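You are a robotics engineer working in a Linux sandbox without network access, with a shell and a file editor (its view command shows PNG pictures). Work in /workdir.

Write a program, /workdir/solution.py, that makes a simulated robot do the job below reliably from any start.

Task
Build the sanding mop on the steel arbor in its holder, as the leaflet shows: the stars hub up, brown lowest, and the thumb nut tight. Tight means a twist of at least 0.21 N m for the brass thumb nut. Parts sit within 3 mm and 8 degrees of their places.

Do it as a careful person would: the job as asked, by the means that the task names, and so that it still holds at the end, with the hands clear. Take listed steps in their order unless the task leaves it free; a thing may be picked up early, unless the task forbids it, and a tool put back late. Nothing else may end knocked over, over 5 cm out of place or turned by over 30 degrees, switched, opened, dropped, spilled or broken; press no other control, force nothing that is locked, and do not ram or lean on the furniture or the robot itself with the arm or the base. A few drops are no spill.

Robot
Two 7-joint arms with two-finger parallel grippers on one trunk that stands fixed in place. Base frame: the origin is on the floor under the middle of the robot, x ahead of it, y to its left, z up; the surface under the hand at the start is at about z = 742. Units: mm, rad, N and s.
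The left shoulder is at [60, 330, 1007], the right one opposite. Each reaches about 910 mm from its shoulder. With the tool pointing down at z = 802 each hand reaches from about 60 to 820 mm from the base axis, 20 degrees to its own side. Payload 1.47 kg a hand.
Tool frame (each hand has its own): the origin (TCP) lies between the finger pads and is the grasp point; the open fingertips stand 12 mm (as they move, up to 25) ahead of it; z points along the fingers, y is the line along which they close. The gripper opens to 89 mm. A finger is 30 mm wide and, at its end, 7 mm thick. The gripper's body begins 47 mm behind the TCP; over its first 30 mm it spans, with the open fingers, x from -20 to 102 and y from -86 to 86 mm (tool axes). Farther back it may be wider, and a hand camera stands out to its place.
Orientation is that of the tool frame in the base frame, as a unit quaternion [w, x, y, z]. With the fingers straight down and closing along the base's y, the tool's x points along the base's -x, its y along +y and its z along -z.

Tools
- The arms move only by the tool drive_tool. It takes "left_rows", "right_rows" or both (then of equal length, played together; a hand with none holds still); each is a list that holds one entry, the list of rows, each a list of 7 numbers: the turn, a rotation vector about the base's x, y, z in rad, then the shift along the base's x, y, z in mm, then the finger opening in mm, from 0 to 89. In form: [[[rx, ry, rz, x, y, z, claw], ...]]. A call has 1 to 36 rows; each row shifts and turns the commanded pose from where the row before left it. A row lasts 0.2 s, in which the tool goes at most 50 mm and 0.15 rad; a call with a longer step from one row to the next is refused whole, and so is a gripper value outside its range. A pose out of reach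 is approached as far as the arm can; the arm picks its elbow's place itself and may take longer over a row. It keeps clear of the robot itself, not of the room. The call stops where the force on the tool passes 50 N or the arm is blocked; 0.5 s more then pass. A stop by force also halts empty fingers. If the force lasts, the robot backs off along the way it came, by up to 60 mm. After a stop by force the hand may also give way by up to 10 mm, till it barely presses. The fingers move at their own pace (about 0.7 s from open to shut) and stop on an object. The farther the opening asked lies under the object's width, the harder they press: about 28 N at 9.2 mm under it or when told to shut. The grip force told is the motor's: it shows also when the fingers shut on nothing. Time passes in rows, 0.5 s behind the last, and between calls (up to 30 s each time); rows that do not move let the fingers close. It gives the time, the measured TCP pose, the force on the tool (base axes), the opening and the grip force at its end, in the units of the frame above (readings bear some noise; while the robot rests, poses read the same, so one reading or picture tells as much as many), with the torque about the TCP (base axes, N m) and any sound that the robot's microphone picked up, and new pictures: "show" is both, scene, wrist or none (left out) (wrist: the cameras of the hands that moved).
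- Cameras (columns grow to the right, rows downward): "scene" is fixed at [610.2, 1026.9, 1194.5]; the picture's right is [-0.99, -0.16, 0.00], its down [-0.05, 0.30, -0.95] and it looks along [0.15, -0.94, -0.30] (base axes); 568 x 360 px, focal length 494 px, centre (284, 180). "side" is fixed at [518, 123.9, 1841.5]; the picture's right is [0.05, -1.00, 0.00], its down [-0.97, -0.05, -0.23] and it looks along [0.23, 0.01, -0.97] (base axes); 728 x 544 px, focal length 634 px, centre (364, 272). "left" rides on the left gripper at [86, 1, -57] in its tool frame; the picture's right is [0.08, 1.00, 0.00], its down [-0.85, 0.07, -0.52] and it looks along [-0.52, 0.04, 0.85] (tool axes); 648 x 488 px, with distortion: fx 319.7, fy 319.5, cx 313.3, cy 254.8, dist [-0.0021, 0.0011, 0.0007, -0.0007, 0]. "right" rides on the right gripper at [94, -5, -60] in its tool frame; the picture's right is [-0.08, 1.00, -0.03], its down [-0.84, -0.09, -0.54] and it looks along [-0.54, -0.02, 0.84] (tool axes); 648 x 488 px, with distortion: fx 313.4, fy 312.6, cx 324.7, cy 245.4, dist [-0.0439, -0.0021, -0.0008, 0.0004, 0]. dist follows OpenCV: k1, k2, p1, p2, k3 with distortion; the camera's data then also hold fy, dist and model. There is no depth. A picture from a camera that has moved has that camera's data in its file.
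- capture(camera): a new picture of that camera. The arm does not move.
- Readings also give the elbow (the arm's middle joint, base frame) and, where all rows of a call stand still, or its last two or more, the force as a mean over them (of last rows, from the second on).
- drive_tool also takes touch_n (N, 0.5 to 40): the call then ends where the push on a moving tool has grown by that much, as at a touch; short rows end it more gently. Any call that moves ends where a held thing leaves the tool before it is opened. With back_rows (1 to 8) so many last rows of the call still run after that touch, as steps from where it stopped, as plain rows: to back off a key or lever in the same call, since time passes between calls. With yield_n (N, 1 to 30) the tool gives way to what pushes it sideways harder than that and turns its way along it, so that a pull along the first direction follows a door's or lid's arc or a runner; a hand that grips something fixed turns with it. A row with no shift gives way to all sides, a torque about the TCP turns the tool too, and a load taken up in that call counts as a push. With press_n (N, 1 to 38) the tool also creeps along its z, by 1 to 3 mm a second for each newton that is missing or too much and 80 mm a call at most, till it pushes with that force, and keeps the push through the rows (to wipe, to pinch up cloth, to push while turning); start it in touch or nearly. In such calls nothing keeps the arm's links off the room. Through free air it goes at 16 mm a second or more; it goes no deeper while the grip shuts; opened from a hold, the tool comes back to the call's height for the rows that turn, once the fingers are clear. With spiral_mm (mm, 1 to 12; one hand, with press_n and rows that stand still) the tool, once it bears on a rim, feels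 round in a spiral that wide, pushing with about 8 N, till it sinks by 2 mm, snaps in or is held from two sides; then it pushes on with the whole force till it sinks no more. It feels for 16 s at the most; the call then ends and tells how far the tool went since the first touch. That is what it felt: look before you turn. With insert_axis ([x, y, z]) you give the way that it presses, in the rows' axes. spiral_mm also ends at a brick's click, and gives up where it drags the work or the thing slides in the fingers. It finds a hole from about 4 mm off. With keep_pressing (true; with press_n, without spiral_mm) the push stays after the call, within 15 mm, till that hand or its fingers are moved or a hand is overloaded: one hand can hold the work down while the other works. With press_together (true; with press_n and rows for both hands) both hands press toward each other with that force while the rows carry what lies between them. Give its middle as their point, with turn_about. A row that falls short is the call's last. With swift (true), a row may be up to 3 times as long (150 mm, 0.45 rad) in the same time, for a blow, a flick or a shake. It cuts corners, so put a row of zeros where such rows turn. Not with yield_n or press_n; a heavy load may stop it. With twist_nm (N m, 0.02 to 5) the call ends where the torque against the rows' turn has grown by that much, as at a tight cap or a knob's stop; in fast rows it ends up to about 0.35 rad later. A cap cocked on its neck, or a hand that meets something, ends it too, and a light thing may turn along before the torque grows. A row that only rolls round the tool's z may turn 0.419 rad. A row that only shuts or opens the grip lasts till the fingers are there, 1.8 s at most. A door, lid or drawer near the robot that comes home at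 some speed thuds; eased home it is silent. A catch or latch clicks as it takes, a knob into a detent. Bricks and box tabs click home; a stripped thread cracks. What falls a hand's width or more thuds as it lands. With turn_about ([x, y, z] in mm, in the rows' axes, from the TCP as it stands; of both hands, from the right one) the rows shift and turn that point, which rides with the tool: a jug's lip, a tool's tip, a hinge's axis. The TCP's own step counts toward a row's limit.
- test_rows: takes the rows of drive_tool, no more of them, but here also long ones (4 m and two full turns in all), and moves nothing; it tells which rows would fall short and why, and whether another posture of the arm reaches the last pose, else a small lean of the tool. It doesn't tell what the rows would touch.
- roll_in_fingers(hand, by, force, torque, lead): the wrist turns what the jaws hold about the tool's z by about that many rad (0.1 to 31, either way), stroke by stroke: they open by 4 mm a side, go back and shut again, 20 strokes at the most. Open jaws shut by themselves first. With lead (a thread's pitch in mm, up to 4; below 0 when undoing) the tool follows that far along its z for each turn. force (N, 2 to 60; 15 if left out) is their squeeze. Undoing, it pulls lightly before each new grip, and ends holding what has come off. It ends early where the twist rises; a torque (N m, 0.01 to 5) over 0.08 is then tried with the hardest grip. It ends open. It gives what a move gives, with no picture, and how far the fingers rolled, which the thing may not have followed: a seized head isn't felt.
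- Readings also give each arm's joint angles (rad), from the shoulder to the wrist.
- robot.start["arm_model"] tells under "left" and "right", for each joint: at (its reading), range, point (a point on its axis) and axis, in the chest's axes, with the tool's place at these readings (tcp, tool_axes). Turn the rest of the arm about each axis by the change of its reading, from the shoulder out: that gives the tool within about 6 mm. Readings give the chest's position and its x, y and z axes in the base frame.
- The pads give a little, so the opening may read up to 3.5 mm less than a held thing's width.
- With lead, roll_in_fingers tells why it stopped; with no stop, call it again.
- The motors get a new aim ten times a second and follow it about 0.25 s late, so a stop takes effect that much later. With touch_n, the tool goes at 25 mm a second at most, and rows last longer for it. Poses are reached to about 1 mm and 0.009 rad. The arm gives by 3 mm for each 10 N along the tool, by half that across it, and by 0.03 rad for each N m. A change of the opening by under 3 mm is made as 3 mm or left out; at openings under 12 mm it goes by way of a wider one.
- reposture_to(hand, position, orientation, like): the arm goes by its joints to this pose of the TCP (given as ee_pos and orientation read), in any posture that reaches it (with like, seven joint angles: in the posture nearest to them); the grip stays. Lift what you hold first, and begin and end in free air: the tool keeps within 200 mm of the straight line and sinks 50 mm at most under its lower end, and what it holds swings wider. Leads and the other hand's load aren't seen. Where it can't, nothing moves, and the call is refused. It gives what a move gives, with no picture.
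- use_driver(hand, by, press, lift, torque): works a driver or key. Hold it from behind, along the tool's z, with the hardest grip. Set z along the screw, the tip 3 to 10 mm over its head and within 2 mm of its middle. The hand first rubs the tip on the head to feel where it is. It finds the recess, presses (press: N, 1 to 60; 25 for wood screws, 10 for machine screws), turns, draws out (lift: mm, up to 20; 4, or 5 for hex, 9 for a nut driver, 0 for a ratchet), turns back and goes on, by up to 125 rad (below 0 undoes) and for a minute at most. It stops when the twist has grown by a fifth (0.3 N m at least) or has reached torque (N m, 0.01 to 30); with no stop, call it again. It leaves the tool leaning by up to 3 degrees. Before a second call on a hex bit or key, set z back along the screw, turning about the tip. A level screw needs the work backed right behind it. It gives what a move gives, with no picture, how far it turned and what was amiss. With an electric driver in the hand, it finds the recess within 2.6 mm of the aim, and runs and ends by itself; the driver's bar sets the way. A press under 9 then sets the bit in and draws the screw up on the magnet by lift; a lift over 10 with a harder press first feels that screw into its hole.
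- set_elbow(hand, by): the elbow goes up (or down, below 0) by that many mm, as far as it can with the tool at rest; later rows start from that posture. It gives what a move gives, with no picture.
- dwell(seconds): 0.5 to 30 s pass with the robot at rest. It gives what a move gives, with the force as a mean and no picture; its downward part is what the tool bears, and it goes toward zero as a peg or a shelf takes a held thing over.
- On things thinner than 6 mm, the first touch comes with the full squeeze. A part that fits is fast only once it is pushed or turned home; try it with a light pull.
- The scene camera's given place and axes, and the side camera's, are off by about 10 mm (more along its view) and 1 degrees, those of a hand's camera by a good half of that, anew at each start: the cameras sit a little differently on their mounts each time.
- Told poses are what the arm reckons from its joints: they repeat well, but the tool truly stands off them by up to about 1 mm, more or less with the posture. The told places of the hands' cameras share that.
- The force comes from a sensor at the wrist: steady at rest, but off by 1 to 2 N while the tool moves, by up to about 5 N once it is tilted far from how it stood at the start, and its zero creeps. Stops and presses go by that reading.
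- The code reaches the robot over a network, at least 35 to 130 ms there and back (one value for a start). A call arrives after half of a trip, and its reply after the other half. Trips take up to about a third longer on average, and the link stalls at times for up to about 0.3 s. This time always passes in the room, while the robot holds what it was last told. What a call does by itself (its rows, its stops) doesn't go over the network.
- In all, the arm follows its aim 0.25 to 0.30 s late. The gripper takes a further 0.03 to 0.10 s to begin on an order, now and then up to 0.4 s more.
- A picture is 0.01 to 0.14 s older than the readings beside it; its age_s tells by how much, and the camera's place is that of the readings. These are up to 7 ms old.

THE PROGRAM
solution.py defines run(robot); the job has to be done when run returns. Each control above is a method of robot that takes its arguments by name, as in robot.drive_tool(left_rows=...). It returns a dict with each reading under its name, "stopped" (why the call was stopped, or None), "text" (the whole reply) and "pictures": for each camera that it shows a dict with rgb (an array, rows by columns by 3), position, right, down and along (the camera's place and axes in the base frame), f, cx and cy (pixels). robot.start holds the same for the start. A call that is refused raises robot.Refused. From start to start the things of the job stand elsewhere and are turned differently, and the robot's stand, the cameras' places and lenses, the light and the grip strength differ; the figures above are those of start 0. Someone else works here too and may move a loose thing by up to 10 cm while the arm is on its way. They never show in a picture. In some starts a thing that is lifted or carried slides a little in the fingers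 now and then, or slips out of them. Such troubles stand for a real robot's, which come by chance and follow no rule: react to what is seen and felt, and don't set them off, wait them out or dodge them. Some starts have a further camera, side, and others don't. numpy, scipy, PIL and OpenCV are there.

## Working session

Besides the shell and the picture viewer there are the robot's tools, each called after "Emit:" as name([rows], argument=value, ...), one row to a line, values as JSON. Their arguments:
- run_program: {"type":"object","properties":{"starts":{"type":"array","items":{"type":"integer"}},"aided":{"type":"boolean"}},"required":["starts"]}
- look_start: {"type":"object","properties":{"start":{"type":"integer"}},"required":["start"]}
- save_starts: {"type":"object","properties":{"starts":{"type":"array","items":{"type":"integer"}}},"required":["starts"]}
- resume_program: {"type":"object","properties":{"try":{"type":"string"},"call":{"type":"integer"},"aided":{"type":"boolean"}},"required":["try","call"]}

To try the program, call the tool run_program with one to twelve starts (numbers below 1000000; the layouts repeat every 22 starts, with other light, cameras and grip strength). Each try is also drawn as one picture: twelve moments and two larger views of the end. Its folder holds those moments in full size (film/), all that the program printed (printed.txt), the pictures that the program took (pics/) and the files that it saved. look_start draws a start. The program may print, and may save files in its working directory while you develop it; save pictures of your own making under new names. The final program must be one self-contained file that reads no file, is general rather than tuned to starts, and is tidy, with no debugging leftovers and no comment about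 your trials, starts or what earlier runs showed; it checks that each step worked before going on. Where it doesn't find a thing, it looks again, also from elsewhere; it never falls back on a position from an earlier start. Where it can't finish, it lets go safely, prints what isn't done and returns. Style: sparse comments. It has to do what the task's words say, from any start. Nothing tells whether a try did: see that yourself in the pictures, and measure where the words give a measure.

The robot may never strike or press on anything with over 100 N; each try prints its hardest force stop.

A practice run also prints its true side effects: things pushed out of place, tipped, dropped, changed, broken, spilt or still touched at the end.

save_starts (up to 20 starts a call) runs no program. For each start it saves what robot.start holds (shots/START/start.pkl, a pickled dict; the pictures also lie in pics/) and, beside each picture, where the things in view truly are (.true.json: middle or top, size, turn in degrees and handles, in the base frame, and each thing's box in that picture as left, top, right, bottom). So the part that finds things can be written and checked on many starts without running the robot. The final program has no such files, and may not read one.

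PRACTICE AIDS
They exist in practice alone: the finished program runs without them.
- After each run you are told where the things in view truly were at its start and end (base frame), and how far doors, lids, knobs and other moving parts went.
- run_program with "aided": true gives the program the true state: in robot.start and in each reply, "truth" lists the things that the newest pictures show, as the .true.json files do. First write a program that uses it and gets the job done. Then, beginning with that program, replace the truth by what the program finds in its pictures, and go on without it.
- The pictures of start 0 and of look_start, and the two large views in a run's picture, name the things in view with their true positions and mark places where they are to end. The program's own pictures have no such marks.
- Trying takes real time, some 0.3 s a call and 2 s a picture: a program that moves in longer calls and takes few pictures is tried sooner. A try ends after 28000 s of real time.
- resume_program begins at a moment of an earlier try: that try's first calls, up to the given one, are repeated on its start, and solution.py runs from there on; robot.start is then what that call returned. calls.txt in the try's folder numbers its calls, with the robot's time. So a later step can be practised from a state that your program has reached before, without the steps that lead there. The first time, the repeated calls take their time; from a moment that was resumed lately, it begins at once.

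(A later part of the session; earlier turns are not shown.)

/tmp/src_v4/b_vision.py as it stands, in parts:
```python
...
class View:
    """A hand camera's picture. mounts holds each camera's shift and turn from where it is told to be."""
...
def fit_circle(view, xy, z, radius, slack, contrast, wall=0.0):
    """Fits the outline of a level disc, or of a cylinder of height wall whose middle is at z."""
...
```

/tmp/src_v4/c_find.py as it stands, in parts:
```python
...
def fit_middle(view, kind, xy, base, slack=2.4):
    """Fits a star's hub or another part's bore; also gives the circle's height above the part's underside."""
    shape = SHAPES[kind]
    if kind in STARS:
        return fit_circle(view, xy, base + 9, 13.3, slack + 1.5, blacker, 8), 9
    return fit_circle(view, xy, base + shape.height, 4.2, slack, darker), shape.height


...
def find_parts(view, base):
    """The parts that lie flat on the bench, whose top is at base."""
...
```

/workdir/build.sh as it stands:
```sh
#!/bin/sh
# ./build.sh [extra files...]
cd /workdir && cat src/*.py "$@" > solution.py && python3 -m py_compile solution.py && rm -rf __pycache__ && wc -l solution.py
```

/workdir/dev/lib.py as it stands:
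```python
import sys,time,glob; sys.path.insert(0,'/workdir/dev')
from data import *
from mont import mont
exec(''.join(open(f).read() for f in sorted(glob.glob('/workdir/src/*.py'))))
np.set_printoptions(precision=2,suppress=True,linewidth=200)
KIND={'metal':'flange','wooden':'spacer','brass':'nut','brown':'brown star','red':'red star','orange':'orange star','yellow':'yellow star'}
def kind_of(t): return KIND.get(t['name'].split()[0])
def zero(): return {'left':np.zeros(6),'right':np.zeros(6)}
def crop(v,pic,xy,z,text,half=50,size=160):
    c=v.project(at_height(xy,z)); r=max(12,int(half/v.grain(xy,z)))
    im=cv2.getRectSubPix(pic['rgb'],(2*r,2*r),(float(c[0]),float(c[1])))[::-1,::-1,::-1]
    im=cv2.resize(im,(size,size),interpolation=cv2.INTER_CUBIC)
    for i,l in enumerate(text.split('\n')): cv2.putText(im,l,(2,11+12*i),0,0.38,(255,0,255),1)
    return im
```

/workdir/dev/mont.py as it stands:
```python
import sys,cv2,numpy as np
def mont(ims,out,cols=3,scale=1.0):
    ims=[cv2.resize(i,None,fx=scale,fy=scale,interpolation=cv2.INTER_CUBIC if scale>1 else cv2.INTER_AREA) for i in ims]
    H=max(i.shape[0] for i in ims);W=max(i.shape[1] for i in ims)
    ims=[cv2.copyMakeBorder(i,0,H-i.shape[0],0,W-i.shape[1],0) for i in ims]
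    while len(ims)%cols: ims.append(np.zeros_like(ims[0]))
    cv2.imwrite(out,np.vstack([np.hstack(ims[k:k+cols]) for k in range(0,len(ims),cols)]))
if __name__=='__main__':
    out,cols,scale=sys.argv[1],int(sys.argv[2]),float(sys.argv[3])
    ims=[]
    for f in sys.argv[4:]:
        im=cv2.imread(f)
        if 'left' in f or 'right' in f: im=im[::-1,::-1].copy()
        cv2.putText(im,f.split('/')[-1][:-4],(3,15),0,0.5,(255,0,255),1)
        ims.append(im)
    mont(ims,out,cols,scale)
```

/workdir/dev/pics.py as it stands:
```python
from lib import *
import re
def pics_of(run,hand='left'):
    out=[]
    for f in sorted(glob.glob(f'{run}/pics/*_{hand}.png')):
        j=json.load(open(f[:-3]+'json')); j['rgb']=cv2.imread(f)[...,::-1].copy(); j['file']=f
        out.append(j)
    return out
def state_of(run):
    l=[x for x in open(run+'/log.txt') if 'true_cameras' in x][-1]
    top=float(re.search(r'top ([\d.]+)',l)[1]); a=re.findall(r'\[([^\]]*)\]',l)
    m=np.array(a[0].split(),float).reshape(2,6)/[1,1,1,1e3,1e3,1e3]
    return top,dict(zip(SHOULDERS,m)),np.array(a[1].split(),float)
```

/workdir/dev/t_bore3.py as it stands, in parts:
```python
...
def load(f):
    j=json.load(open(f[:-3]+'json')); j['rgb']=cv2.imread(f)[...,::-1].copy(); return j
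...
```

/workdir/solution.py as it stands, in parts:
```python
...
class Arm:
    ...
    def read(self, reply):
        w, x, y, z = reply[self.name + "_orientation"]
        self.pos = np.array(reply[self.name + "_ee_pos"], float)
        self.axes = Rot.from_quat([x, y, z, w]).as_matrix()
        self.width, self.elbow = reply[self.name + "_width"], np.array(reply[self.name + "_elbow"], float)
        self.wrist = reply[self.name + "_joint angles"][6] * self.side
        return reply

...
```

View /workdir/runs/028_start4011/film.png

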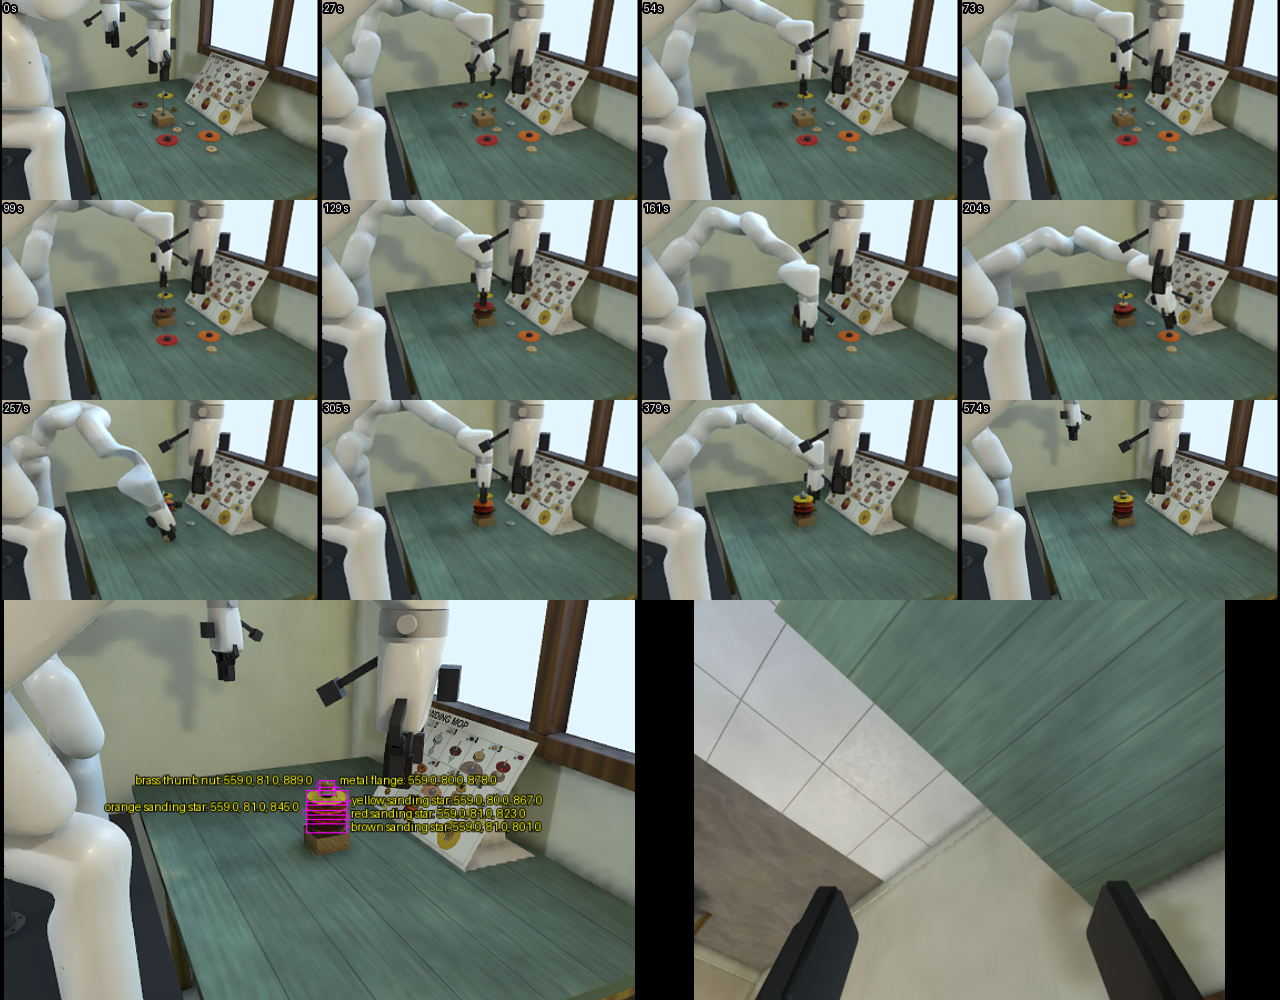

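View /workdir/runs/028_start4004/film.png

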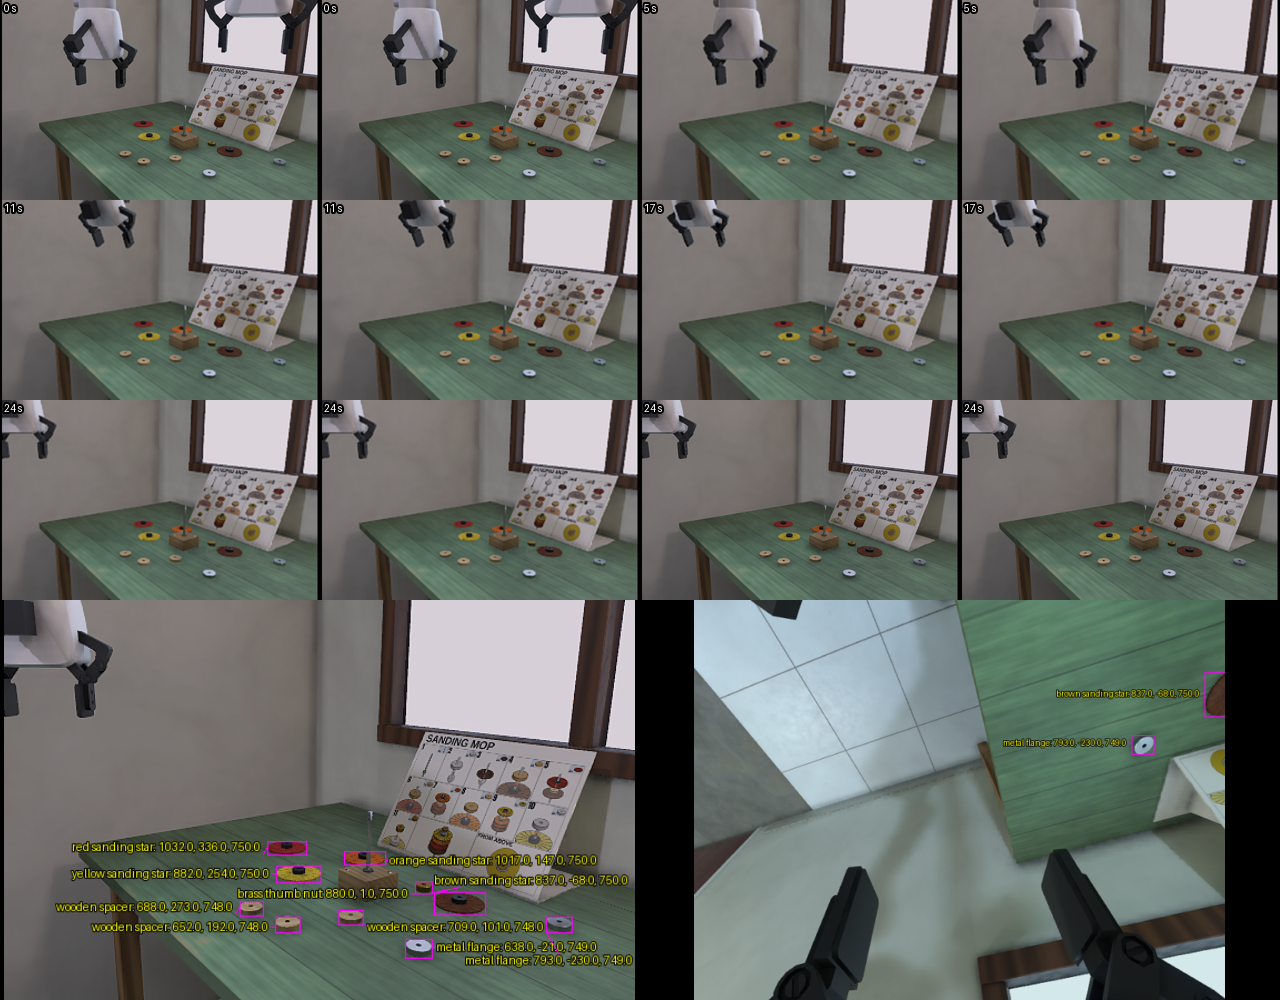

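```bash
cd /workdir; python3 - <<'E'
import ast,re,collections
s=open('solution.py').read(); t=ast.parse(s)
words=collections.Counter(re.findall(r'[A-Za-z_]\w*',re.sub(r'#.*|""".*?"""','',s)))
defs=set()
for n in ast.walk(t):
    if isinstance(n,(ast.FunctionDef,ast.ClassDef)): defs.add(n.name)
    if isinstance(n,ast.Name) and isinstance(n.ctx,ast.Store): defs.add(n.id)
    if isinstance(n,ast.Attribute) and isinstance(n.ctx,ast.Store): defs.add(n.attr)
    if isinstance(n,ast.alias): defs.add(n.asname or n.name)
print([d for d in defs if words[d]<2])
for f in ast.walk(t):
    if isinstance(f,ast.FunctionDef):
        st={n.id for n in ast.walk(f) if isinstance(n,ast.Name) and isinstance(n.ctx,ast.Store)}|{a.arg for a in f.args.args}
        ld={n.id for n in ast.walk(f) if isinstance(n,ast.Name) and isinstance(n.ctx,ast.Load)}
        if st-ld-{'_'}: print(f.name,st-ld-{'_'})
E
grep -n -i -E 'truth|open\(|imwrite|pickle' solution.py; grep -c '#' solution.py; python3 - <<'E'
import json,glob,math
for d in sorted(glob.glob('/workdir/shots/*'),key=lambda d:int(d.split('/')[-1])):
    n=int(d.split('/')[-1])
    if n%22: continue
    T={}
    for f in glob.glob(d+'/pics/*.true.json'):
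        j=json.load(open(f)); j=j if isinstance(j,list) else j.get('things',j)
        for t in j:
            c=t.get('centre') or t.get('middle')
            if c and ('star' in t['name'] or 'arbor' in t['name']): T[t['name'].split()[0]]=round(min(math.dist(c,(60,y,1007)) for y in (330,-330)))
    print(n,T)
E
```

```text
['run']
17
0 {'brown': 860, 'red': 1006, 'orange': 1008, 'yellow': 865}
22 {'brown': 851, 'red': 1019, 'orange': 1033, 'yellow': 885}
44 {'brown': 765, 'red': 595, 'orange': 689, 'yellow': 535, 'steel': 599}
66 {'brown': 858, 'red': 1004, 'orange': 1007, 'yellow': 863}
88 {'brown': 859, 'red': 1005, 'orange': 1007, 'yellow': 864}
110 {'brown': 767, 'red': 598, 'orange': 692, 'yellow': 538, 'steel': 600}
132 {'brown': 855, 'red': 1022, 'orange': 1037, 'yellow': 888}
154 {'brown': 858, 'red': 1004, 'orange': 1007, 'yellow': 863}
220000 {'brown': 766, 'red': 597, 'orange': 690, 'yellow': 537, 'steel': 599}
500016 {'brown': 860, 'red': 1006, 'orange': 1008, 'yellow': 865}
```

Emit:
run_program(starts=[4012,4013,4014,4015,4016,4017,4018,4019,4020,4021])

```text
start 4012: the program ran to its end; ended at 492 s after 213 calls; force stops 0; side effects: none; picture: runs/029_start4012/film.png
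truly, at the start (base frame, mm): metal flange middle [505.0, 490.0, 739.0], turned 64.0 degrees; brown sanding star middle [786.0, 595.0, 741.0], turned 111.0 degrees; wooden spacer middle [749.0, 435.0, 739.0], turned -90.0 degrees; red sanding star middle [405.0, 226.0, 741.0], turned -137.0 degrees; wooden spacer middle [746.0, 358.0, 739.0], turned 66.0 degrees; orange sanding star middle [721.0, 135.0, 741.0], turned 152.0 degrees; wooden spacer middle [699.0, 302.0, 739.0], turned -33.0 degrees; yellow sanding star middle [593.0, 194.0, 741.0], turned -118.0 degrees; metal flange middle [481.0, 199.0, 739.0], turned -73.0 degrees; brass thumb nut middle [411.0, 349.0, 740.0], turned 155.0 degrees; steel arbor middle [632.0, 341.0, 815.0], turned -92.0 degrees
truly, at the end (base frame, mm): metal flange middle [632.0, 342.0, 782.0], turned 45.0 degrees; brown sanding star middle [632.0, 342.0, 794.0], turned 117.0 degrees; wooden spacer middle [632.0, 342.0, 848.0], turned -137.0 degrees; red sanding star middle [632.0, 342.0, 815.0], turned -129.0 degrees; wooden spacer middle [632.0, 342.0, 826.0], turned 21.0 degrees; orange sanding star middle [632.0, 342.0, 837.0], turned 168.0 degrees; wooden spacer middle [632.0, 342.0, 805.0], turned -14.0 degrees; yellow sanding star middle [632.0, 342.0, 859.0], turned -104.0 degrees; metal flange middle [632.0, 342.0, 871.0], turned -56.0 degrees; brass thumb nut middle [632.0, 341.0, 882.0], turned 130.0 degrees; steel arbor middle [632.0, 341.0, 815.0], turned -93.0 degrees
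Trying again: the flange slipped out of the fingers.
The mop is built and its nut is tight.

start 4013: the program ran to its end; ended at 495 s after 223 calls; force stops 0; side effects: none; picture: runs/029_start4013/film.png
truly, at the start (base frame, mm): metal flange middle [591.0, 427.0, 752.0], turned -33.0 degrees; brown sanding star middle [452.0, 154.0, 754.0], turned 139.0 degrees; wooden spacer middle [606.0, 129.0, 752.0], turned 176.0 degrees; red sanding star middle [789.0, 480.0, 754.0], turned -73.0 degrees; wooden spacer middle [701.0, 256.0, 752.0], turned 101.0 degrees; orange sanding star middle [742.0, 140.0, 754.0], turned 53.0 degrees; wooden spacer middle [498.0, 536.0, 752.0], turned -101.0 degrees; yellow sanding star middle [592.0, 607.0, 754.0], turned 174.0 degrees; metal flange middle [773.0, 390.0, 752.0], turned 109.0 degrees; brass thumb nut middle [587.0, 214.0, 753.0], turned 135.0 degrees; steel arbor middle [630.0, 316.0, 828.0], turned -95.0 degrees
truly, at the end (base frame, mm): metal flange middle [630.0, 316.0, 795.0], turned -5.0 degrees; brown sanding star middle [630.0, 316.0, 807.0], turned 163.0 degrees; wooden spacer middle [631.0, 316.0, 840.0], turned -168.0 degrees; red sanding star middle [630.0, 316.0, 829.0], turned -86.0 degrees; wooden spacer middle [630.0, 316.0, 818.0], turned 120.0 degrees; orange sanding star middle [631.0, 316.0, 851.0], turned 121.0 degrees; wooden spacer middle [631.0, 316.0, 862.0], turned -129.0 degrees; yellow sanding star middle [631.0, 316.0, 872.0], turned 140.0 degrees; metal flange middle [631.0, 316.0, 884.0], turned 73.0 degrees; brass thumb nut middle [630.0, 316.0, 895.0], turned -156.0 degrees; steel arbor middle [630.0, 316.0, 828.0], turned -96.0 degrees
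The mop is built and its nut is tight.

start 4014: the program ran to its end; ended at 475 s after 205 calls; force stops 0; side effects: none; picture: runs/029_start4014/film.png
truly, at the start (base frame, mm): metal flange middle [600.0, 154.0, 740.0], turned 100.0 degrees; brown sanding star middle [648.0, 388.0, 742.0], turned 20.0 degrees; wooden spacer middle [424.0, 95.0, 740.0], turned 146.0 degrees; red sanding star middle [405.0, 320.0, 742.0], turned -178.0 degrees; wooden spacer middle [711.0, -75.0, 740.0], turned -47.0 degrees; orange sanding star middle [559.0, -130.0, 742.0], turned 15.0 degrees; wooden spacer middle [371.0, 19.0, 740.0], turned 131.0 degrees; yellow sanding star middle [689.0, 23.0, 742.0], turned 96.0 degrees; metal flange middle [676.0, 128.0, 740.0], turned -167.0 degrees; brass thumb nut middle [453.0, -56.0, 741.0], turned 25.0 degrees; steel arbor middle [568.0, 84.0, 816.0], turned -88.0 degrees
truly, at the end (base frame, mm): metal flange middle [568.0, 85.0, 783.0], turned -12.0 degrees; brown sanding star middle [568.0, 85.0, 795.0], turned -9.0 degrees; wooden spacer middle [568.0, 85.0, 828.0], turned 114.0 degrees; red sanding star middle [568.0, 84.0, 817.0], turned 158.0 degrees; wooden spacer middle [568.0, 84.0, 850.0], turned 1.0 degrees; orange sanding star middle [569.0, 85.0, 839.0], turned 33.0 degrees; wooden spacer middle [569.0, 85.0, 806.0], turned 148.0 degrees; yellow sanding star middle [568.0, 84.0, 861.0], turned 125.0 degrees; metal flange middle [568.0, 85.0, 872.0], turned 117.0 degrees; brass thumb nut middle [568.0, 85.0, 883.0], turned 36.0 degrees
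Trying again: the spacer wasn't where it had been seen.
The mop is built and its nut is tight.

start 4015: the program ran to its end; ended at 548 s after 247 calls; force stops 0; side effects: none; picture: runs/029_start4015/film.png
truly, at the start (base frame, mm): metal flange middle [709.0, 151.0, 749.0], turned -39.0 degrees; brown sanding star middle [659.0, -231.0, 750.0], turned -22.0 degrees; wooden spacer middle [678.0, -28.0, 748.0], turned 107.0 degrees; red sanding star middle [691.0, 260.0, 750.0], turned 79.0 degrees; wooden spacer middle [559.0, 191.0, 748.0], turned 111.0 degrees; orange sanding star middle [400.0, 258.0, 750.0], turned -33.0 degrees; wooden spacer middle [477.0, 92.0, 748.0], turned -42.0 degrees; yellow sanding star middle [550.0, -93.0, 750.0], turned -100.0 degrees; metal flange middle [656.0, 164.0, 749.0], turned -56.0 degrees; brass thumb nut middle [670.0, -94.0, 750.0], turned 2.0 degrees; steel arbor middle [582.0, 46.0, 825.0], turned -90.0 degrees
truly, at the end (base frame, mm): metal flange middle [582.0, 46.0, 880.0], turned -12.0 degrees; brown sanding star middle [582.0, 46.0, 803.0], turned 34.0 degrees; wooden spacer middle [582.0, 46.0, 858.0], turned -157.0 degrees; red sanding star middle [582.0, 46.0, 825.0], turned 48.0 degrees; wooden spacer middle [582.0, 46.0, 836.0], turned 98.0 degrees; orange sanding star middle [582.0, 46.0, 847.0], turned -50.0 degrees; wooden spacer middle [581.0, 46.0, 814.0], turned -95.0 degrees; yellow sanding star middle [582.0, 46.0, 869.0], turned -89.0 degrees; metal flange middle [582.0, 46.0, 792.0], turned -103.0 degrees; brass thumb nut middle [582.0, 46.0, 891.0], turned -25.0 degrees
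Trying again: the nut slipped out of the fingers.
The mop is built and its nut is tight.

start 4016: the program ran to its end; ended at 246 s after 138 calls; force stops 0; side effects: none; picture: runs/029_start4016/film.png
truly, at the start (base frame, mm): metal flange middle [458.0, 355.0, 750.0], turned 109.0 degrees; brown sanding star middle [660.0, 562.0, 752.0], turned -92.0 degrees; wooden spacer middle [590.0, 353.0, 750.0], turned -137.0 degrees; red sanding star middle [698.0, 82.0, 752.0], turned -99.0 degrees; wooden spacer middle [711.0, 258.0, 750.0], turned 157.0 degrees; orange sanding star middle [768.0, 665.0, 752.0], turned -25.0 degrees; wooden spacer middle [523.0, 480.0, 750.0], turned -111.0 degrees; yellow sanding star middle [397.0, 263.0, 752.0], turned -99.0 degrees; metal flange middle [707.0, 450.0, 750.0], turned 103.0 degrees; brass thumb nut middle [592.0, 216.0, 751.0], turned 107.0 degrees
truly, at the end (base frame, mm): metal flange middle [458.0, 355.0, 750.0], turned 109.0 degrees; brown sanding star middle [659.0, 365.0, 805.0], turned -108.0 degrees; wooden spacer middle [590.0, 353.0, 750.0], turned -137.0 degrees; red sanding star middle [659.0, 365.0, 827.0], turned -73.0 degrees; wooden spacer middle [658.0, 365.0, 816.0], turned 173.0 degrees; orange sanding star middle [768.0, 665.0, 752.0], turned -25.0 degrees; wooden spacer middle [523.0, 480.0, 750.0], turned -111.0 degrees; yellow sanding star middle [397.0, 263.0, 752.0], turned -99.0 degrees; metal flange middle [659.0, 364.0, 793.0], turned 42.0 degrees; brass thumb nut middle [592.0, 216.0, 751.0], turned 107.0 degrees; steel arbor middle [658.0, 364.0, 826.0], turned -91.0 degrees
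Trying again: the spacer wasn't where it had been seen.
Trying again: the hands can't get at the spacer.
Trying again: the hands can't get at the spacer.
Trying again: the hands can't get at the spacer.
Trying again: the hands can't get at the spacer.
Trying again: the hands can't get at the spacer.
Trying again: the hands can't get at the spacer.
Trying again: the hands can't get at the spacer.
Not finished: the hands can't get at the spacer. Not fitted: spacer, orange star, spacer, yellow star, flange, nut.

start 4017: the program ran to its end; ended at 443 s after 188 calls; force stops 0; side effects: none; picture: runs/029_start4017/film.png
truly, at the start (base frame, mm): metal flange middle [516.0, 365.0, 752.0], turned -146.0 degrees; brown sanding star middle [688.0, 524.0, 754.0], turned -35.0 degrees; wooden spacer middle [386.0, 275.0, 752.0], turned 8.0 degrees; red sanding star middle [556.0, 516.0, 754.0], turned 105.0 degrees; wooden spacer middle [665.0, 340.0, 752.0], turned -89.0 degrees; orange sanding star middle [594.0, 102.0, 754.0], turned 52.0 degrees; wooden spacer middle [723.0, 395.0, 752.0], turned 15.0 degrees; yellow sanding star middle [441.0, 104.0, 754.0], turned 51.0 degrees; metal flange middle [462.0, 218.0, 752.0], turned -17.0 degrees; brass thumb nut middle [664.0, 198.0, 753.0], turned 126.0 degrees; steel arbor middle [572.0, 299.0, 828.0], turned -90.0 degrees
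truly, at the end (base frame, mm): metal flange middle [572.0, 300.0, 795.0], turned 103.0 degrees; brown sanding star middle [572.0, 299.0, 807.0], turned -53.0 degrees; wooden spacer middle [572.0, 299.0, 861.0], turned 12.0 degrees; red sanding star middle [572.0, 299.0, 829.0], turned 80.0 degrees; wooden spacer middle [572.0, 299.0, 818.0], turned -92.0 degrees; orange sanding star middle [572.0, 300.0, 850.0], turned 72.0 degrees; wooden spacer middle [572.0, 299.0, 839.0], turned -144.0 degrees; yellow sanding star middle [572.0, 300.0, 872.0], turned 78.0 degrees; metal flange middle [572.0, 300.0, 884.0], turned -5.0 degrees; brass thumb nut middle [572.0, 299.0, 895.0], turned 106.0 degrees; steel arbor middle [572.0, 299.0, 828.0], turned -90.0 degrees
The mop is built and its nut is tight.

start 4018: the program ran to its end; ended at 471 s after 204 calls; force stops 0; side effects: none; picture: runs/029_start4018/film.png
truly, at the start (base frame, mm): metal flange middle [601.0, 408.0, 748.0], turned 10.0 degrees; brown sanding star middle [585.0, 46.0, 749.0], turned -149.0 degrees; wooden spacer middle [657.0, 141.0, 747.0], turned 140.0 degrees; red sanding star middle [793.0, 557.0, 749.0], turned -157.0 degrees; wooden spacer middle [731.0, 366.0, 747.0], turned 131.0 degrees; orange sanding star middle [488.0, 258.0, 749.0], turned 63.0 degrees; wooden spacer middle [493.0, 481.0, 747.0], turned -141.0 degrees; yellow sanding star middle [530.0, 572.0, 749.0], turned -127.0 degrees; metal flange middle [478.0, 395.0, 748.0], turned -61.0 degrees; brass thumb nut middle [483.0, 164.0, 749.0], turned -43.0 degrees; steel arbor middle [629.0, 310.0, 824.0], turned -95.0 degrees
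truly, at the end (base frame, mm): metal flange middle [629.0, 310.0, 791.0], turned -74.0 degrees; brown sanding star middle [629.0, 310.0, 802.0], turned -129.0 degrees; wooden spacer middle [629.0, 310.0, 835.0], turned 156.0 degrees; red sanding star middle [629.0, 310.0, 824.0], turned -137.0 degrees; wooden spacer middle [629.0, 310.0, 813.0], turned 103.0 degrees; orange sanding star middle [629.0, 310.0, 846.0], turned 83.0 degrees; wooden spacer middle [629.0, 310.0, 857.0], turned -165.0 degrees; yellow sanding star middle [629.0, 310.0, 868.0], turned -157.0 degrees; metal flange middle [629.0, 310.0, 880.0], turned -72.0 degrees; brass thumb nut middle [629.0, 310.0, 891.0], turned -33.0 degrees; steel arbor middle [629.0, 310.0, 824.0], turned -95.0 degrees
Trying again: the brown star wasn't where it had been seen.
The mop is built and its nut is tight.

start 4019: the program ran to its end; ended at 485 s after 211 calls; force stops 0; side effects: none; picture: runs/029_start4019/film.png
truly, at the start (base frame, mm): metal flange middle [392.0, 469.0, 745.0], turned -144.0 degrees; brown sanding star middle [480.0, 240.0, 747.0], turned 115.0 degrees; wooden spacer middle [492.0, 592.0, 745.0], turned -130.0 degrees; red sanding star middle [691.0, 209.0, 747.0], turned -157.0 degrees; wooden spacer middle [572.0, 516.0, 745.0], turned 96.0 degrees; orange sanding star middle [386.0, 593.0, 747.0], turned -100.0 degrees; wooden spacer middle [570.0, 305.0, 745.0], turned 165.0 degrees; yellow sanding star middle [605.0, 764.0, 747.0], turned 9.0 degrees; metal flange middle [549.0, 623.0, 745.0], turned -104.0 degrees; brass thumb nut middle [683.0, 449.0, 746.0], turned 147.0 degrees; steel arbor middle [557.0, 444.0, 821.0], turned -81.0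 degrees
truly, at the end (base frame, mm): metal flange middle [557.0, 443.0, 788.0], turned -146.0 degrees; brown sanding star middle [557.0, 443.0, 800.0], turned 130.0 degrees; wooden spacer middle [557.0, 443.0, 855.0], turned -158.0 degrees; red sanding star middle [557.0, 443.0, 822.0], turned -132.0 degrees; wooden spacer middle [557.0, 443.0, 811.0], turned 27.0 degrees; orange sanding star middle [558.0, 443.0, 844.0], turned -125.0 degrees; wooden spacer middle [557.0, 443.0, 833.0], turned 179.0 degrees; yellow sanding star middle [557.0, 443.0, 866.0], turned -16.0 degrees; metal flange middle [557.0, 443.0, 877.0], turned -122.0 degrees; brass thumb nut middle [557.0, 443.0, 888.0], turned -169.0 degrees; steel arbor middle [557.0, 443.0, 821.0], turned -80.0 degrees
Trying again: the brown star wasn't where it had been seen.
Trying again: the brown star wasn't where it had been seen.
Trying again: the spacer slid in the fingers.
The mop is built and its nut is tight.

start 4020: the program ran to its end; ended at 465 s after 189 calls; force stops 0; side effects: none; picture: runs/029_start4020/film.png
truly, at the start (base frame, mm): metal flange middle [573.0, 461.0, 737.0], turned -67.0 degrees; brown sanding star middle [507.0, 59.0, 739.0], turned -147.0 degrees; wooden spacer middle [679.0, 334.0, 737.0], turned -173.0 degrees; red sanding star middle [716.0, 199.0, 739.0], turned 44.0 degrees; wooden spacer middle [702.0, 432.0, 737.0], turned -133.0 degrees; orange sanding star middle [645.0, 598.0, 739.0], turned 76.0 degrees; wooden spacer middle [424.0, 380.0, 737.0], turned -61.0 degrees; yellow sanding star middle [472.0, 507.0, 739.0], turned -95.0 degrees; metal flange middle [488.0, 243.0, 737.0], turned -160.0 degrees; brass thumb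 nut middle [421.0, 254.0, 738.0], turned -141.0 degrees; steel arbor middle [578.0, 326.0, 813.0], turned -83.0 degrees
truly, at the end (base frame, mm): metal flange middle [578.0, 326.0, 869.0], turned -82.0 degrees; brown sanding star middle [578.0, 326.0, 792.0], turned -116.0 degrees; wooden spacer middle [578.0, 326.0, 803.0], turned -165.0 degrees; red sanding star middle [578.0, 326.0, 814.0], turned 107.0 degrees; wooden spacer middle [578.0, 326.0, 824.0], turned 177.0 degrees; orange sanding star middle [578.0, 326.0, 835.0], turned 50.0 degrees; wooden spacer middle [578.0, 326.0, 846.0], turned -70.0 degrees; yellow sanding star middle [578.0, 326.0, 857.0], turned -119.0 degrees; metal flange middle [578.0, 326.0, 780.0], turned -146.0 degrees; brass thumb nut middle [578.0, 326.0, 880.0], turned -145.0 degrees; steel arbor middle [578.0, 326.0, 813.0], turned -83.0 degrees
The mop is built and its nut is tight.

start 4021: the program ran to its end; ended at 446 s after 188 calls; force stops 0; side effects: none; picture: runs/029_start4021/film.png
truly, at the start (base frame, mm): metal flange middle [490.0, 175.0, 751.0], turned -24.0 degrees; brown sanding star middle [603.0, 178.0, 752.0], turned -100.0 degrees; wooden spacer middle [683.0, 445.0, 750.0], turned 112.0 degrees; red sanding star middle [617.0, 547.0, 752.0], turned 59.0 degrees; wooden spacer middle [704.0, 59.0, 750.0], turned 78.0 degrees; orange sanding star middle [399.0, 370.0, 752.0], turned -152.0 degrees; wooden spacer middle [478.0, 604.0, 750.0], turned 97.0 degrees; yellow sanding star middle [717.0, 226.0, 752.0], turned 104.0 degrees; metal flange middle [671.0, 353.0, 751.0], turned -68.0 degrees; brass thumb nut middle [473.0, 474.0, 752.0], turned -33.0 degrees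; steel arbor middle [581.0, 391.0, 827.0], turned -80.0 degrees
truly, at the end (base frame, mm): metal flange middle [581.0, 390.0, 882.0], turned 2.0 degrees; brown sanding star middle [581.0, 391.0, 805.0], turned -77.0 degrees; wooden spacer middle [581.0, 391.0, 816.0], turned 49.0 degrees; red sanding star middle [581.0, 391.0, 827.0], turned 49.0 degrees; wooden spacer middle [581.0, 390.0, 860.0], turned 107.0 degrees; orange sanding star middle [581.0, 390.0, 849.0], turned -152.0 degrees; wooden spacer middle [581.0, 390.0, 838.0], turned 70.0 degrees; yellow sanding star middle [581.0, 390.0, 871.0], turned 146.0 degrees; metal flange middle [581.0, 390.0, 794.0], turned -21.0 degrees; brass thumb nut middle [581.0, 390.0, 893.0], turned -63.0 degrees; steel arbor middle [581.0, 390.0, 827.0], turned -80.0 degrees
The mop is built and its nut is tight.
```

```bash
cd /workdir; cp solution.py /tmp/solution_v4.py; ./build.sh dev/trace.py
```

```text
1287 solution.py
```

Emit:
run_program(starts=[4016], aided=true)

```text
start 4016: the program ran to its end; ended at 516 s after 220 calls; force stops 0; side effects: none; picture: runs/030_start4016/film.png
truly, at the start (base frame, mm): metal flange middle [458.0, 355.0, 750.0], turned 109.0 degrees; brown sanding star middle [660.0, 562.0, 752.0], turned -92.0 degrees; wooden spacer middle [590.0, 353.0, 750.0], turned -137.0 degrees; red sanding star middle [698.0, 82.0, 752.0], turned -99.0 degrees; wooden spacer middle [711.0, 258.0, 750.0], turned 157.0 degrees; orange sanding star middle [768.0, 665.0, 752.0], turned -25.0 degrees; wooden spacer middle [523.0, 480.0, 750.0], turned -111.0 degrees; yellow sanding star middle [397.0, 263.0, 752.0], turned -99.0 degrees; metal flange middle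 [707.0, 450.0, 750.0], turned 103.0 degrees; brass thumb nut middle [592.0, 216.0, 751.0], turned 107.0 degrees
truly, at the end (base frame, mm): metal flange middle [659.0, 365.0, 882.0], turned 110.0 degrees; brown sanding star middle [658.0, 365.0, 805.0], turned -107.0 degrees; wooden spacer middle [658.0, 365.0, 837.0], turned 59.0 degrees; red sanding star middle [658.0, 365.0, 826.0], turned -70.0 degrees; wooden spacer middle [658.0, 364.0, 816.0], turned -155.0 degrees; orange sanding star middle [659.0, 365.0, 848.0], turned -4.0 degrees; wooden spacer middle [659.0, 365.0, 859.0], turned -126.0 degrees; yellow sanding star middle [659.0, 365.0, 870.0], turned -83.0 degrees; metal flange middle [658.0, 365.0, 793.0], turned 49.0 degrees; brass thumb nut middle [658.0, 365.0, 893.0], turned 103.0 degrees; steel arbor middle [658.0, 365.0, 826.0], turned -90.0 degrees
Trying again: the red star wasn't where it had been seen.
The mop is built and its nut is tight.
```

```bash
cd /workdir; grep -v -e '  T ' -e capture -e '^ *#' runs/030_start4016/log.txt | sed -n '1,/> fit 3/p' | cut -c1-230; ls runs/029_start4016/pics | grep left.png | sort -n | head -40 | tr '\n' ' '
```

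```text
> survey (wall 0)
 > look_down left 490 -0.20 (wall 0)
  = note . -> {re[702, 71] or[771, 658] br[663, 554] ye[397, 254] sp[715, 250] fl[710, 443] nu[595, 207] fl[460, 347] sp[592, 345] sp[524, 472]} 
 = look_down -> . 
 = true_cameras -> None top 742.00 [0. 0. 0. 0. 0. 0. 0. 0. 0. 0. 0. 0.] arbor None wood 0.00
 > look_down left 490 0.44 (wall 6)
  = note . -> {or[779, 661] br[670, 556] ye[403, 254] fl[717, 443] nu[601, 204] sp[530, 473] sp[722, 247] sp[598, 344] fl[465, 347]} 
 = look_down -> . 
 = true_cameras -> None top 742.67 [-2.22 -0.25  1.35 -1.   -9.02  4.58  0.    0.    0.    0.    0.    0.  ] arbor None wood 0.00
 > look_down left 490 -0.36 (wall 8)
  = note . -> {re[702, 78] or[774, 665] br[665, 561] ye[399, 261] nu[595, 213] fl[712, 449] sp[715, 255] fl[461, 354] sp[594, 351] sp[526, 479]} 
 = look_down -> . 
 = true_cameras -> None top 742.63 [-2.35 -0.02  1.44 -0.65 -8.45  4.96  0.    0.    0.    0.    0.    0.  ] arbor None wood 0.07
= survey -> [662.02 362.46] 
> measure_arbor (wall 11)
 = note . -> {re[697, 84] ye[395, 266] nu[592, 218] fl[708, 453] sp[590, 356] fl[457, 358] sp[711, 260]} 
 = note . -> {or[768, 664] br[659, 562] sp[709, 256] fl[706, 449] sp[587, 352] fl[454, 355] sp[519, 480]} 
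 = note . -> {br[663, 561] ye[397, 261] sp[713, 255] fl[460, 354] nu[594, 213] fl[710, 448] sp[525, 479]} 
 = true_cameras -> None top 744.83 [-3.74  1.16  2.65 -5.88 -9.03  1.79  0.    0.    0.    0.    0.    0.  ] arbor [662.02 362.46] wood 0.05
 = note . -> {re[698, 82] or[768, 665] br[660, 561] ye[396, 263] sp[711, 258] fl[707, 450] nu[592, 216] fl[458, 355] sp[590, 352] sp[523, 480]} 
 = note . -> {or[768, 665] br[661, 561] ye[397, 263] fl[707, 450] nu[592, 216] sp[523, 479] sp[590, 353] sp[711, 258] fl[458, 355]} 
 = note . -> {re[698, 82] or[768, 665] br[660, 561] ye[396, 263] nu[592, 215] fl[707, 450] sp[711, 258] sp[590, 353] fl[458, 355] sp[522, 480]} 
 = note . -> {re[697, 82] ye[397, 263] nu[592, 216] fl[707, 450] sp[590, 353] fl[458, 355] sp[711, 259]} 
 = note . -> {or[769, 666] br[660, 562] sp[711, 258] fl[707, 450] sp[590, 353] fl[458, 355] sp[523, 480]} 
 = note . -> {br[660, 561] ye[396, 263] sp[711, 258] fl[458, 355] nu[592, 215] fl[707, 449] sp[523, 479]} 
 = true_cameras -> None top 744.85 [-3.75  1.18  2.63 -5.84 -8.99  1.78  0.    0.    0.    0.    0.    0.  ] arbor [662.02 362.46] wood -0.10
> make_room (wall 23)
> fit 0 (wall 23)
 > take flange (wall 23)
  > pick <flange [707.01 449.64] n6> G(left r0.72 l0.00 room16.5) (wall 23)
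   = note . -> {re[697, 82] br[660, 561] nu[592, 215] fl[707, 449] sp[522, 479] sp[590, 352] sp[711, 258]} 
   = note . -> {br[661, 561] fl[708, 449]} 
   = true_cameras -> None top 745.26 [-4.    1.4   2.29 -5.44 -8.42  2.05 -0.    0.    0.    0.    0.    0.  ] arbor [658.41 364.05] wood -0.10
   > seize G(left r0.72 l0.00 room16.5) Lie([707.5 449.4 745.3] [0. 0. 1.]) 2 (wall 27)
   = offset_in_hand flange 25.74 -> [-0.61  0.54] 
 > thread 0 (wall 30)
  = offset_in_hand flange 25.74 -> [-0.63  0.12] 
 > sees_on_arbor flange 43 (wall 40)
 = sees_on_arbor -> True 
> fit 1 (wall 41)
 > take brown star (wall 41)
  > pick <brown star [660.44 561.07] n7> G(left r0.00 l0.00 room57.3) (wall 41)
   = note . -> {br[660, 561] sp[590, 352] sp[523, 479]} 
   = note . -> {br[660, 561] sp[522, 479]} 
   = true_cameras -> None top 745.25 [-4.07  1.36  2.46 -5.49 -8.24  1.97  0.    0.    0.    0.    0.    0.  ] arbor [658.41 364.05] wood -0.12
   > seize G(left r0.00 l0.00 room57.3) Lie([660.2 560.8 745.3] [0. 0. 1.]) 2 (wall 45)
   = offset_in_hand brown star 30.95 -> [-0.76  0.24] 
 > thread 1 (wall 47)
  = offset_in_hand brown star 30.95 -> [-1.02  0.51] 
 > sees_on_arbor brown star 53 (wall 59)
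 = sees_on_arbor -> True 
> fit 2 (wall 60)
 > take spacer (wall 60)
  > pick <spacer [589.94 352.7 ] n7> G(left r2.88 l-0.15 room4.3) (wall 60)
   = note . -> {re[698, 82] nu[592, 215] sp[590, 353] sp[523, 479] sp[711, 258]} 
   = note . -> {nu[592, 216] sp[590, 353]} 
   = true_cameras -> None top 745.27 [-4.08  1.37  2.42 -5.49 -8.19  1.98  0.    0.    0.    0.    0.    0.  ] arbor [658.41 364.05] wood -0.14
   > seize G(left r2.88 l-0.15 room4.3) Lie([589.9 352.7 745.3] [0. 0. 1.]) 2 (wall 68)
  > put_down (wall 71)
   = note . -> {ye[396, 262] sp[522, 479] sp[509, 409] fl[458, 355] nu[592, 216]} 
  > pick <spacer [710.87 257.94] n8> G(left r-0.48 l0.00 room21.0) (wall 79)
   = note . -> {re[698, 82] or[768, 663] nu[592, 215] sp[711, 258] fl[458, 355] sp[509, 409]} 
   = note . -> {nu[592, 215] sp[711, 258]} 
   = true_cameras -> None top 745.30 [-4.17  1.36  2.36 -5.59 -8.    2.38  0.    0.    0.    0.    0.    0.  ] arbor [658.41 364.05] wood -0.14
   > seize G(left r-0.48 l0.00 room21.0) Lie([710.8 257.6 745.3] [0. 0. 1.]) 2 (wall 82)
   = offset_in_hand spacer 26.10 -> [-0.29  0.35] 
 > thread 2 (wall 85)
  = offset_in_hand spacer 26.10 -> [-0.39  0.13] 
 > sees_on_arbor spacer 66 (wall 99)
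 = sees_on_arbor -> True 
> fit 3 (wall 100)
000_left.png 007_left.png 009_left.png 012_left.png 016_left.png 020_left.png 024_left.png 027_left.png 029_left.png 033_left.png 037_left.png 044_left.png 046_left.png 049_left.png 052_left.png 056_left.png 064_left.png 068_left.png 071_left.png 076_left.png 078_left.png 082_left.png 085_left.png 093_left.png 095_left.png 098_left.png 101_left.png 105_left.png 112_left.png 114_left.png 117_left.png 119_left.png 121_left.png 124_left.png 126_left.png 128_left.png 131_left.png 133_left.png 135_left.png 138_left.png 
```

```bash
cd /workdir; sed -n '40,62p' runs/029_start4016/calls.txt | tr '\n' ';'; P=runs/029_start4016/pics; python3 dev/mont.py /tmp/m.png 3 0.8 $P/064_left.png $P/068_left.png $P/071_left.png; cd dev; python3 - <<'E'
from pics import *
top,m,arb=state_of('../runs/030_start4016')
for p in pics_of('../runs/029_start4016')[16:19]:
    v=View(p,'left',m); print(p['file'][-12:],np.round(v.told_place),[(s.kind,np.round(s.xy)) for s in find_parts(v,top)])
    xy=np.array([590,353.])
    b,mark=fit_middle(v,'flange',xy,top); print(' bore',b)
    if b: 
        r=fit_circle(v,b.xy,top+mark,17.5,5,different); print(' rim',r, r and r.outside-v.bench)
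E
```

```text
40 72.6 s drive_tool;41 72.7 s capture;42 75.0 s drive_tool;43 76.8 s drive_tool;44 76.9 s capture;45 78.2 s drive_tool;46 81.2 s drive_tool;47 85.1 s drive_tool;48 86.1 s drive_tool;49 87.6 s drive_tool;50 87.7 s capture;51 90.8 s drive_tool;52 93.5 s drive_tool;53 93.6 s capture;54 100.0 s drive_tool;55 100.2 s capture;56 102.3 s drive_tool;57 105.5 s drive_tool;58 108.3 s drive_tool;59 108.5 s capture;60 110.9 s drive_tool;61 111.0 s capture;62 113.7 s drive_tool;064_left.png [ 751.  372. 1010.] [('yellow star', array([397., 263.])), ('flange', array([458., 355.])), ('spacer', array([711., 258.])), ('nut', array([592., 215.])), ('spacer', array([523., 479.]))]
 bore Circle(xy=array([590.48, 351.66]), radius=np.float64(3.868385646669294), cover=np.float64(0.3958333333333333), inside=array([-0.06, -0.19,  4.12], dtype=float32), outside=array([ 0.05, -0.3 ,  4.2 ], dtype=float32))
 rim Circle(xy=array([591.45, 352.41]), radius=np.float64(20.004925344977135), cover=np.float64(0.5208333333333334), inside=array([ 0.13, -0.27,  4.22], dtype=float32), outside=array([-0.29, -0.09,  4.52], dtype=float32)) [ 0.04 -0.02 -0.14]
068_left.png [486. 373. 995.] [('red star', array([698.,  82.])), ('nut', array([592., 215.])), ('spacer', array([590., 353.])), ('spacer', array([523., 479.])), ('spacer', array([711., 258.]))]
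 bore Circle(xy=array([589.66, 352.66]), radius=np.float64(4.188444232404816), cover=np.float64(1.0), inside=array([ 0.07, -0.49,  3.34], dtype=float32), outside=array([ 0.01, -0.25,  4.94], dtype=float32))
 rim Circle(xy=array([589.31, 352.55]), radius=np.float64(19.654608439868507), cover=np.float64(1.0), inside=array([ 0.02, -0.24,  4.92], dtype=float32), outside=array([-0.29, -0.08,  4.19], dtype=float32)) [ 0.03 -0.02 -0.45]
071_left.png [486. 373. 862.] [('nut', array([592., 216.]))]
 bore Circle(xy=array([588.98, 352.75]), radius=np.float64(4.2), cover=np.float64(1.0), inside=array([ 0.13, -0.63,  3.38], dtype=float32), outside=array([ 0.02, -0.25,  4.96], dtype=float32))
 rim Circle(xy=array([588.34, 352.78]), radius=np.float64(19.635766614892447), cover=np.float64(0.9583333333333334), inside=array([ 0.02, -0.25,  4.96], dtype=float32), outside=array([-0.27, -0.21,  4.03], dtype=float32)) [ 0.05 -0.17 -0.68]
```

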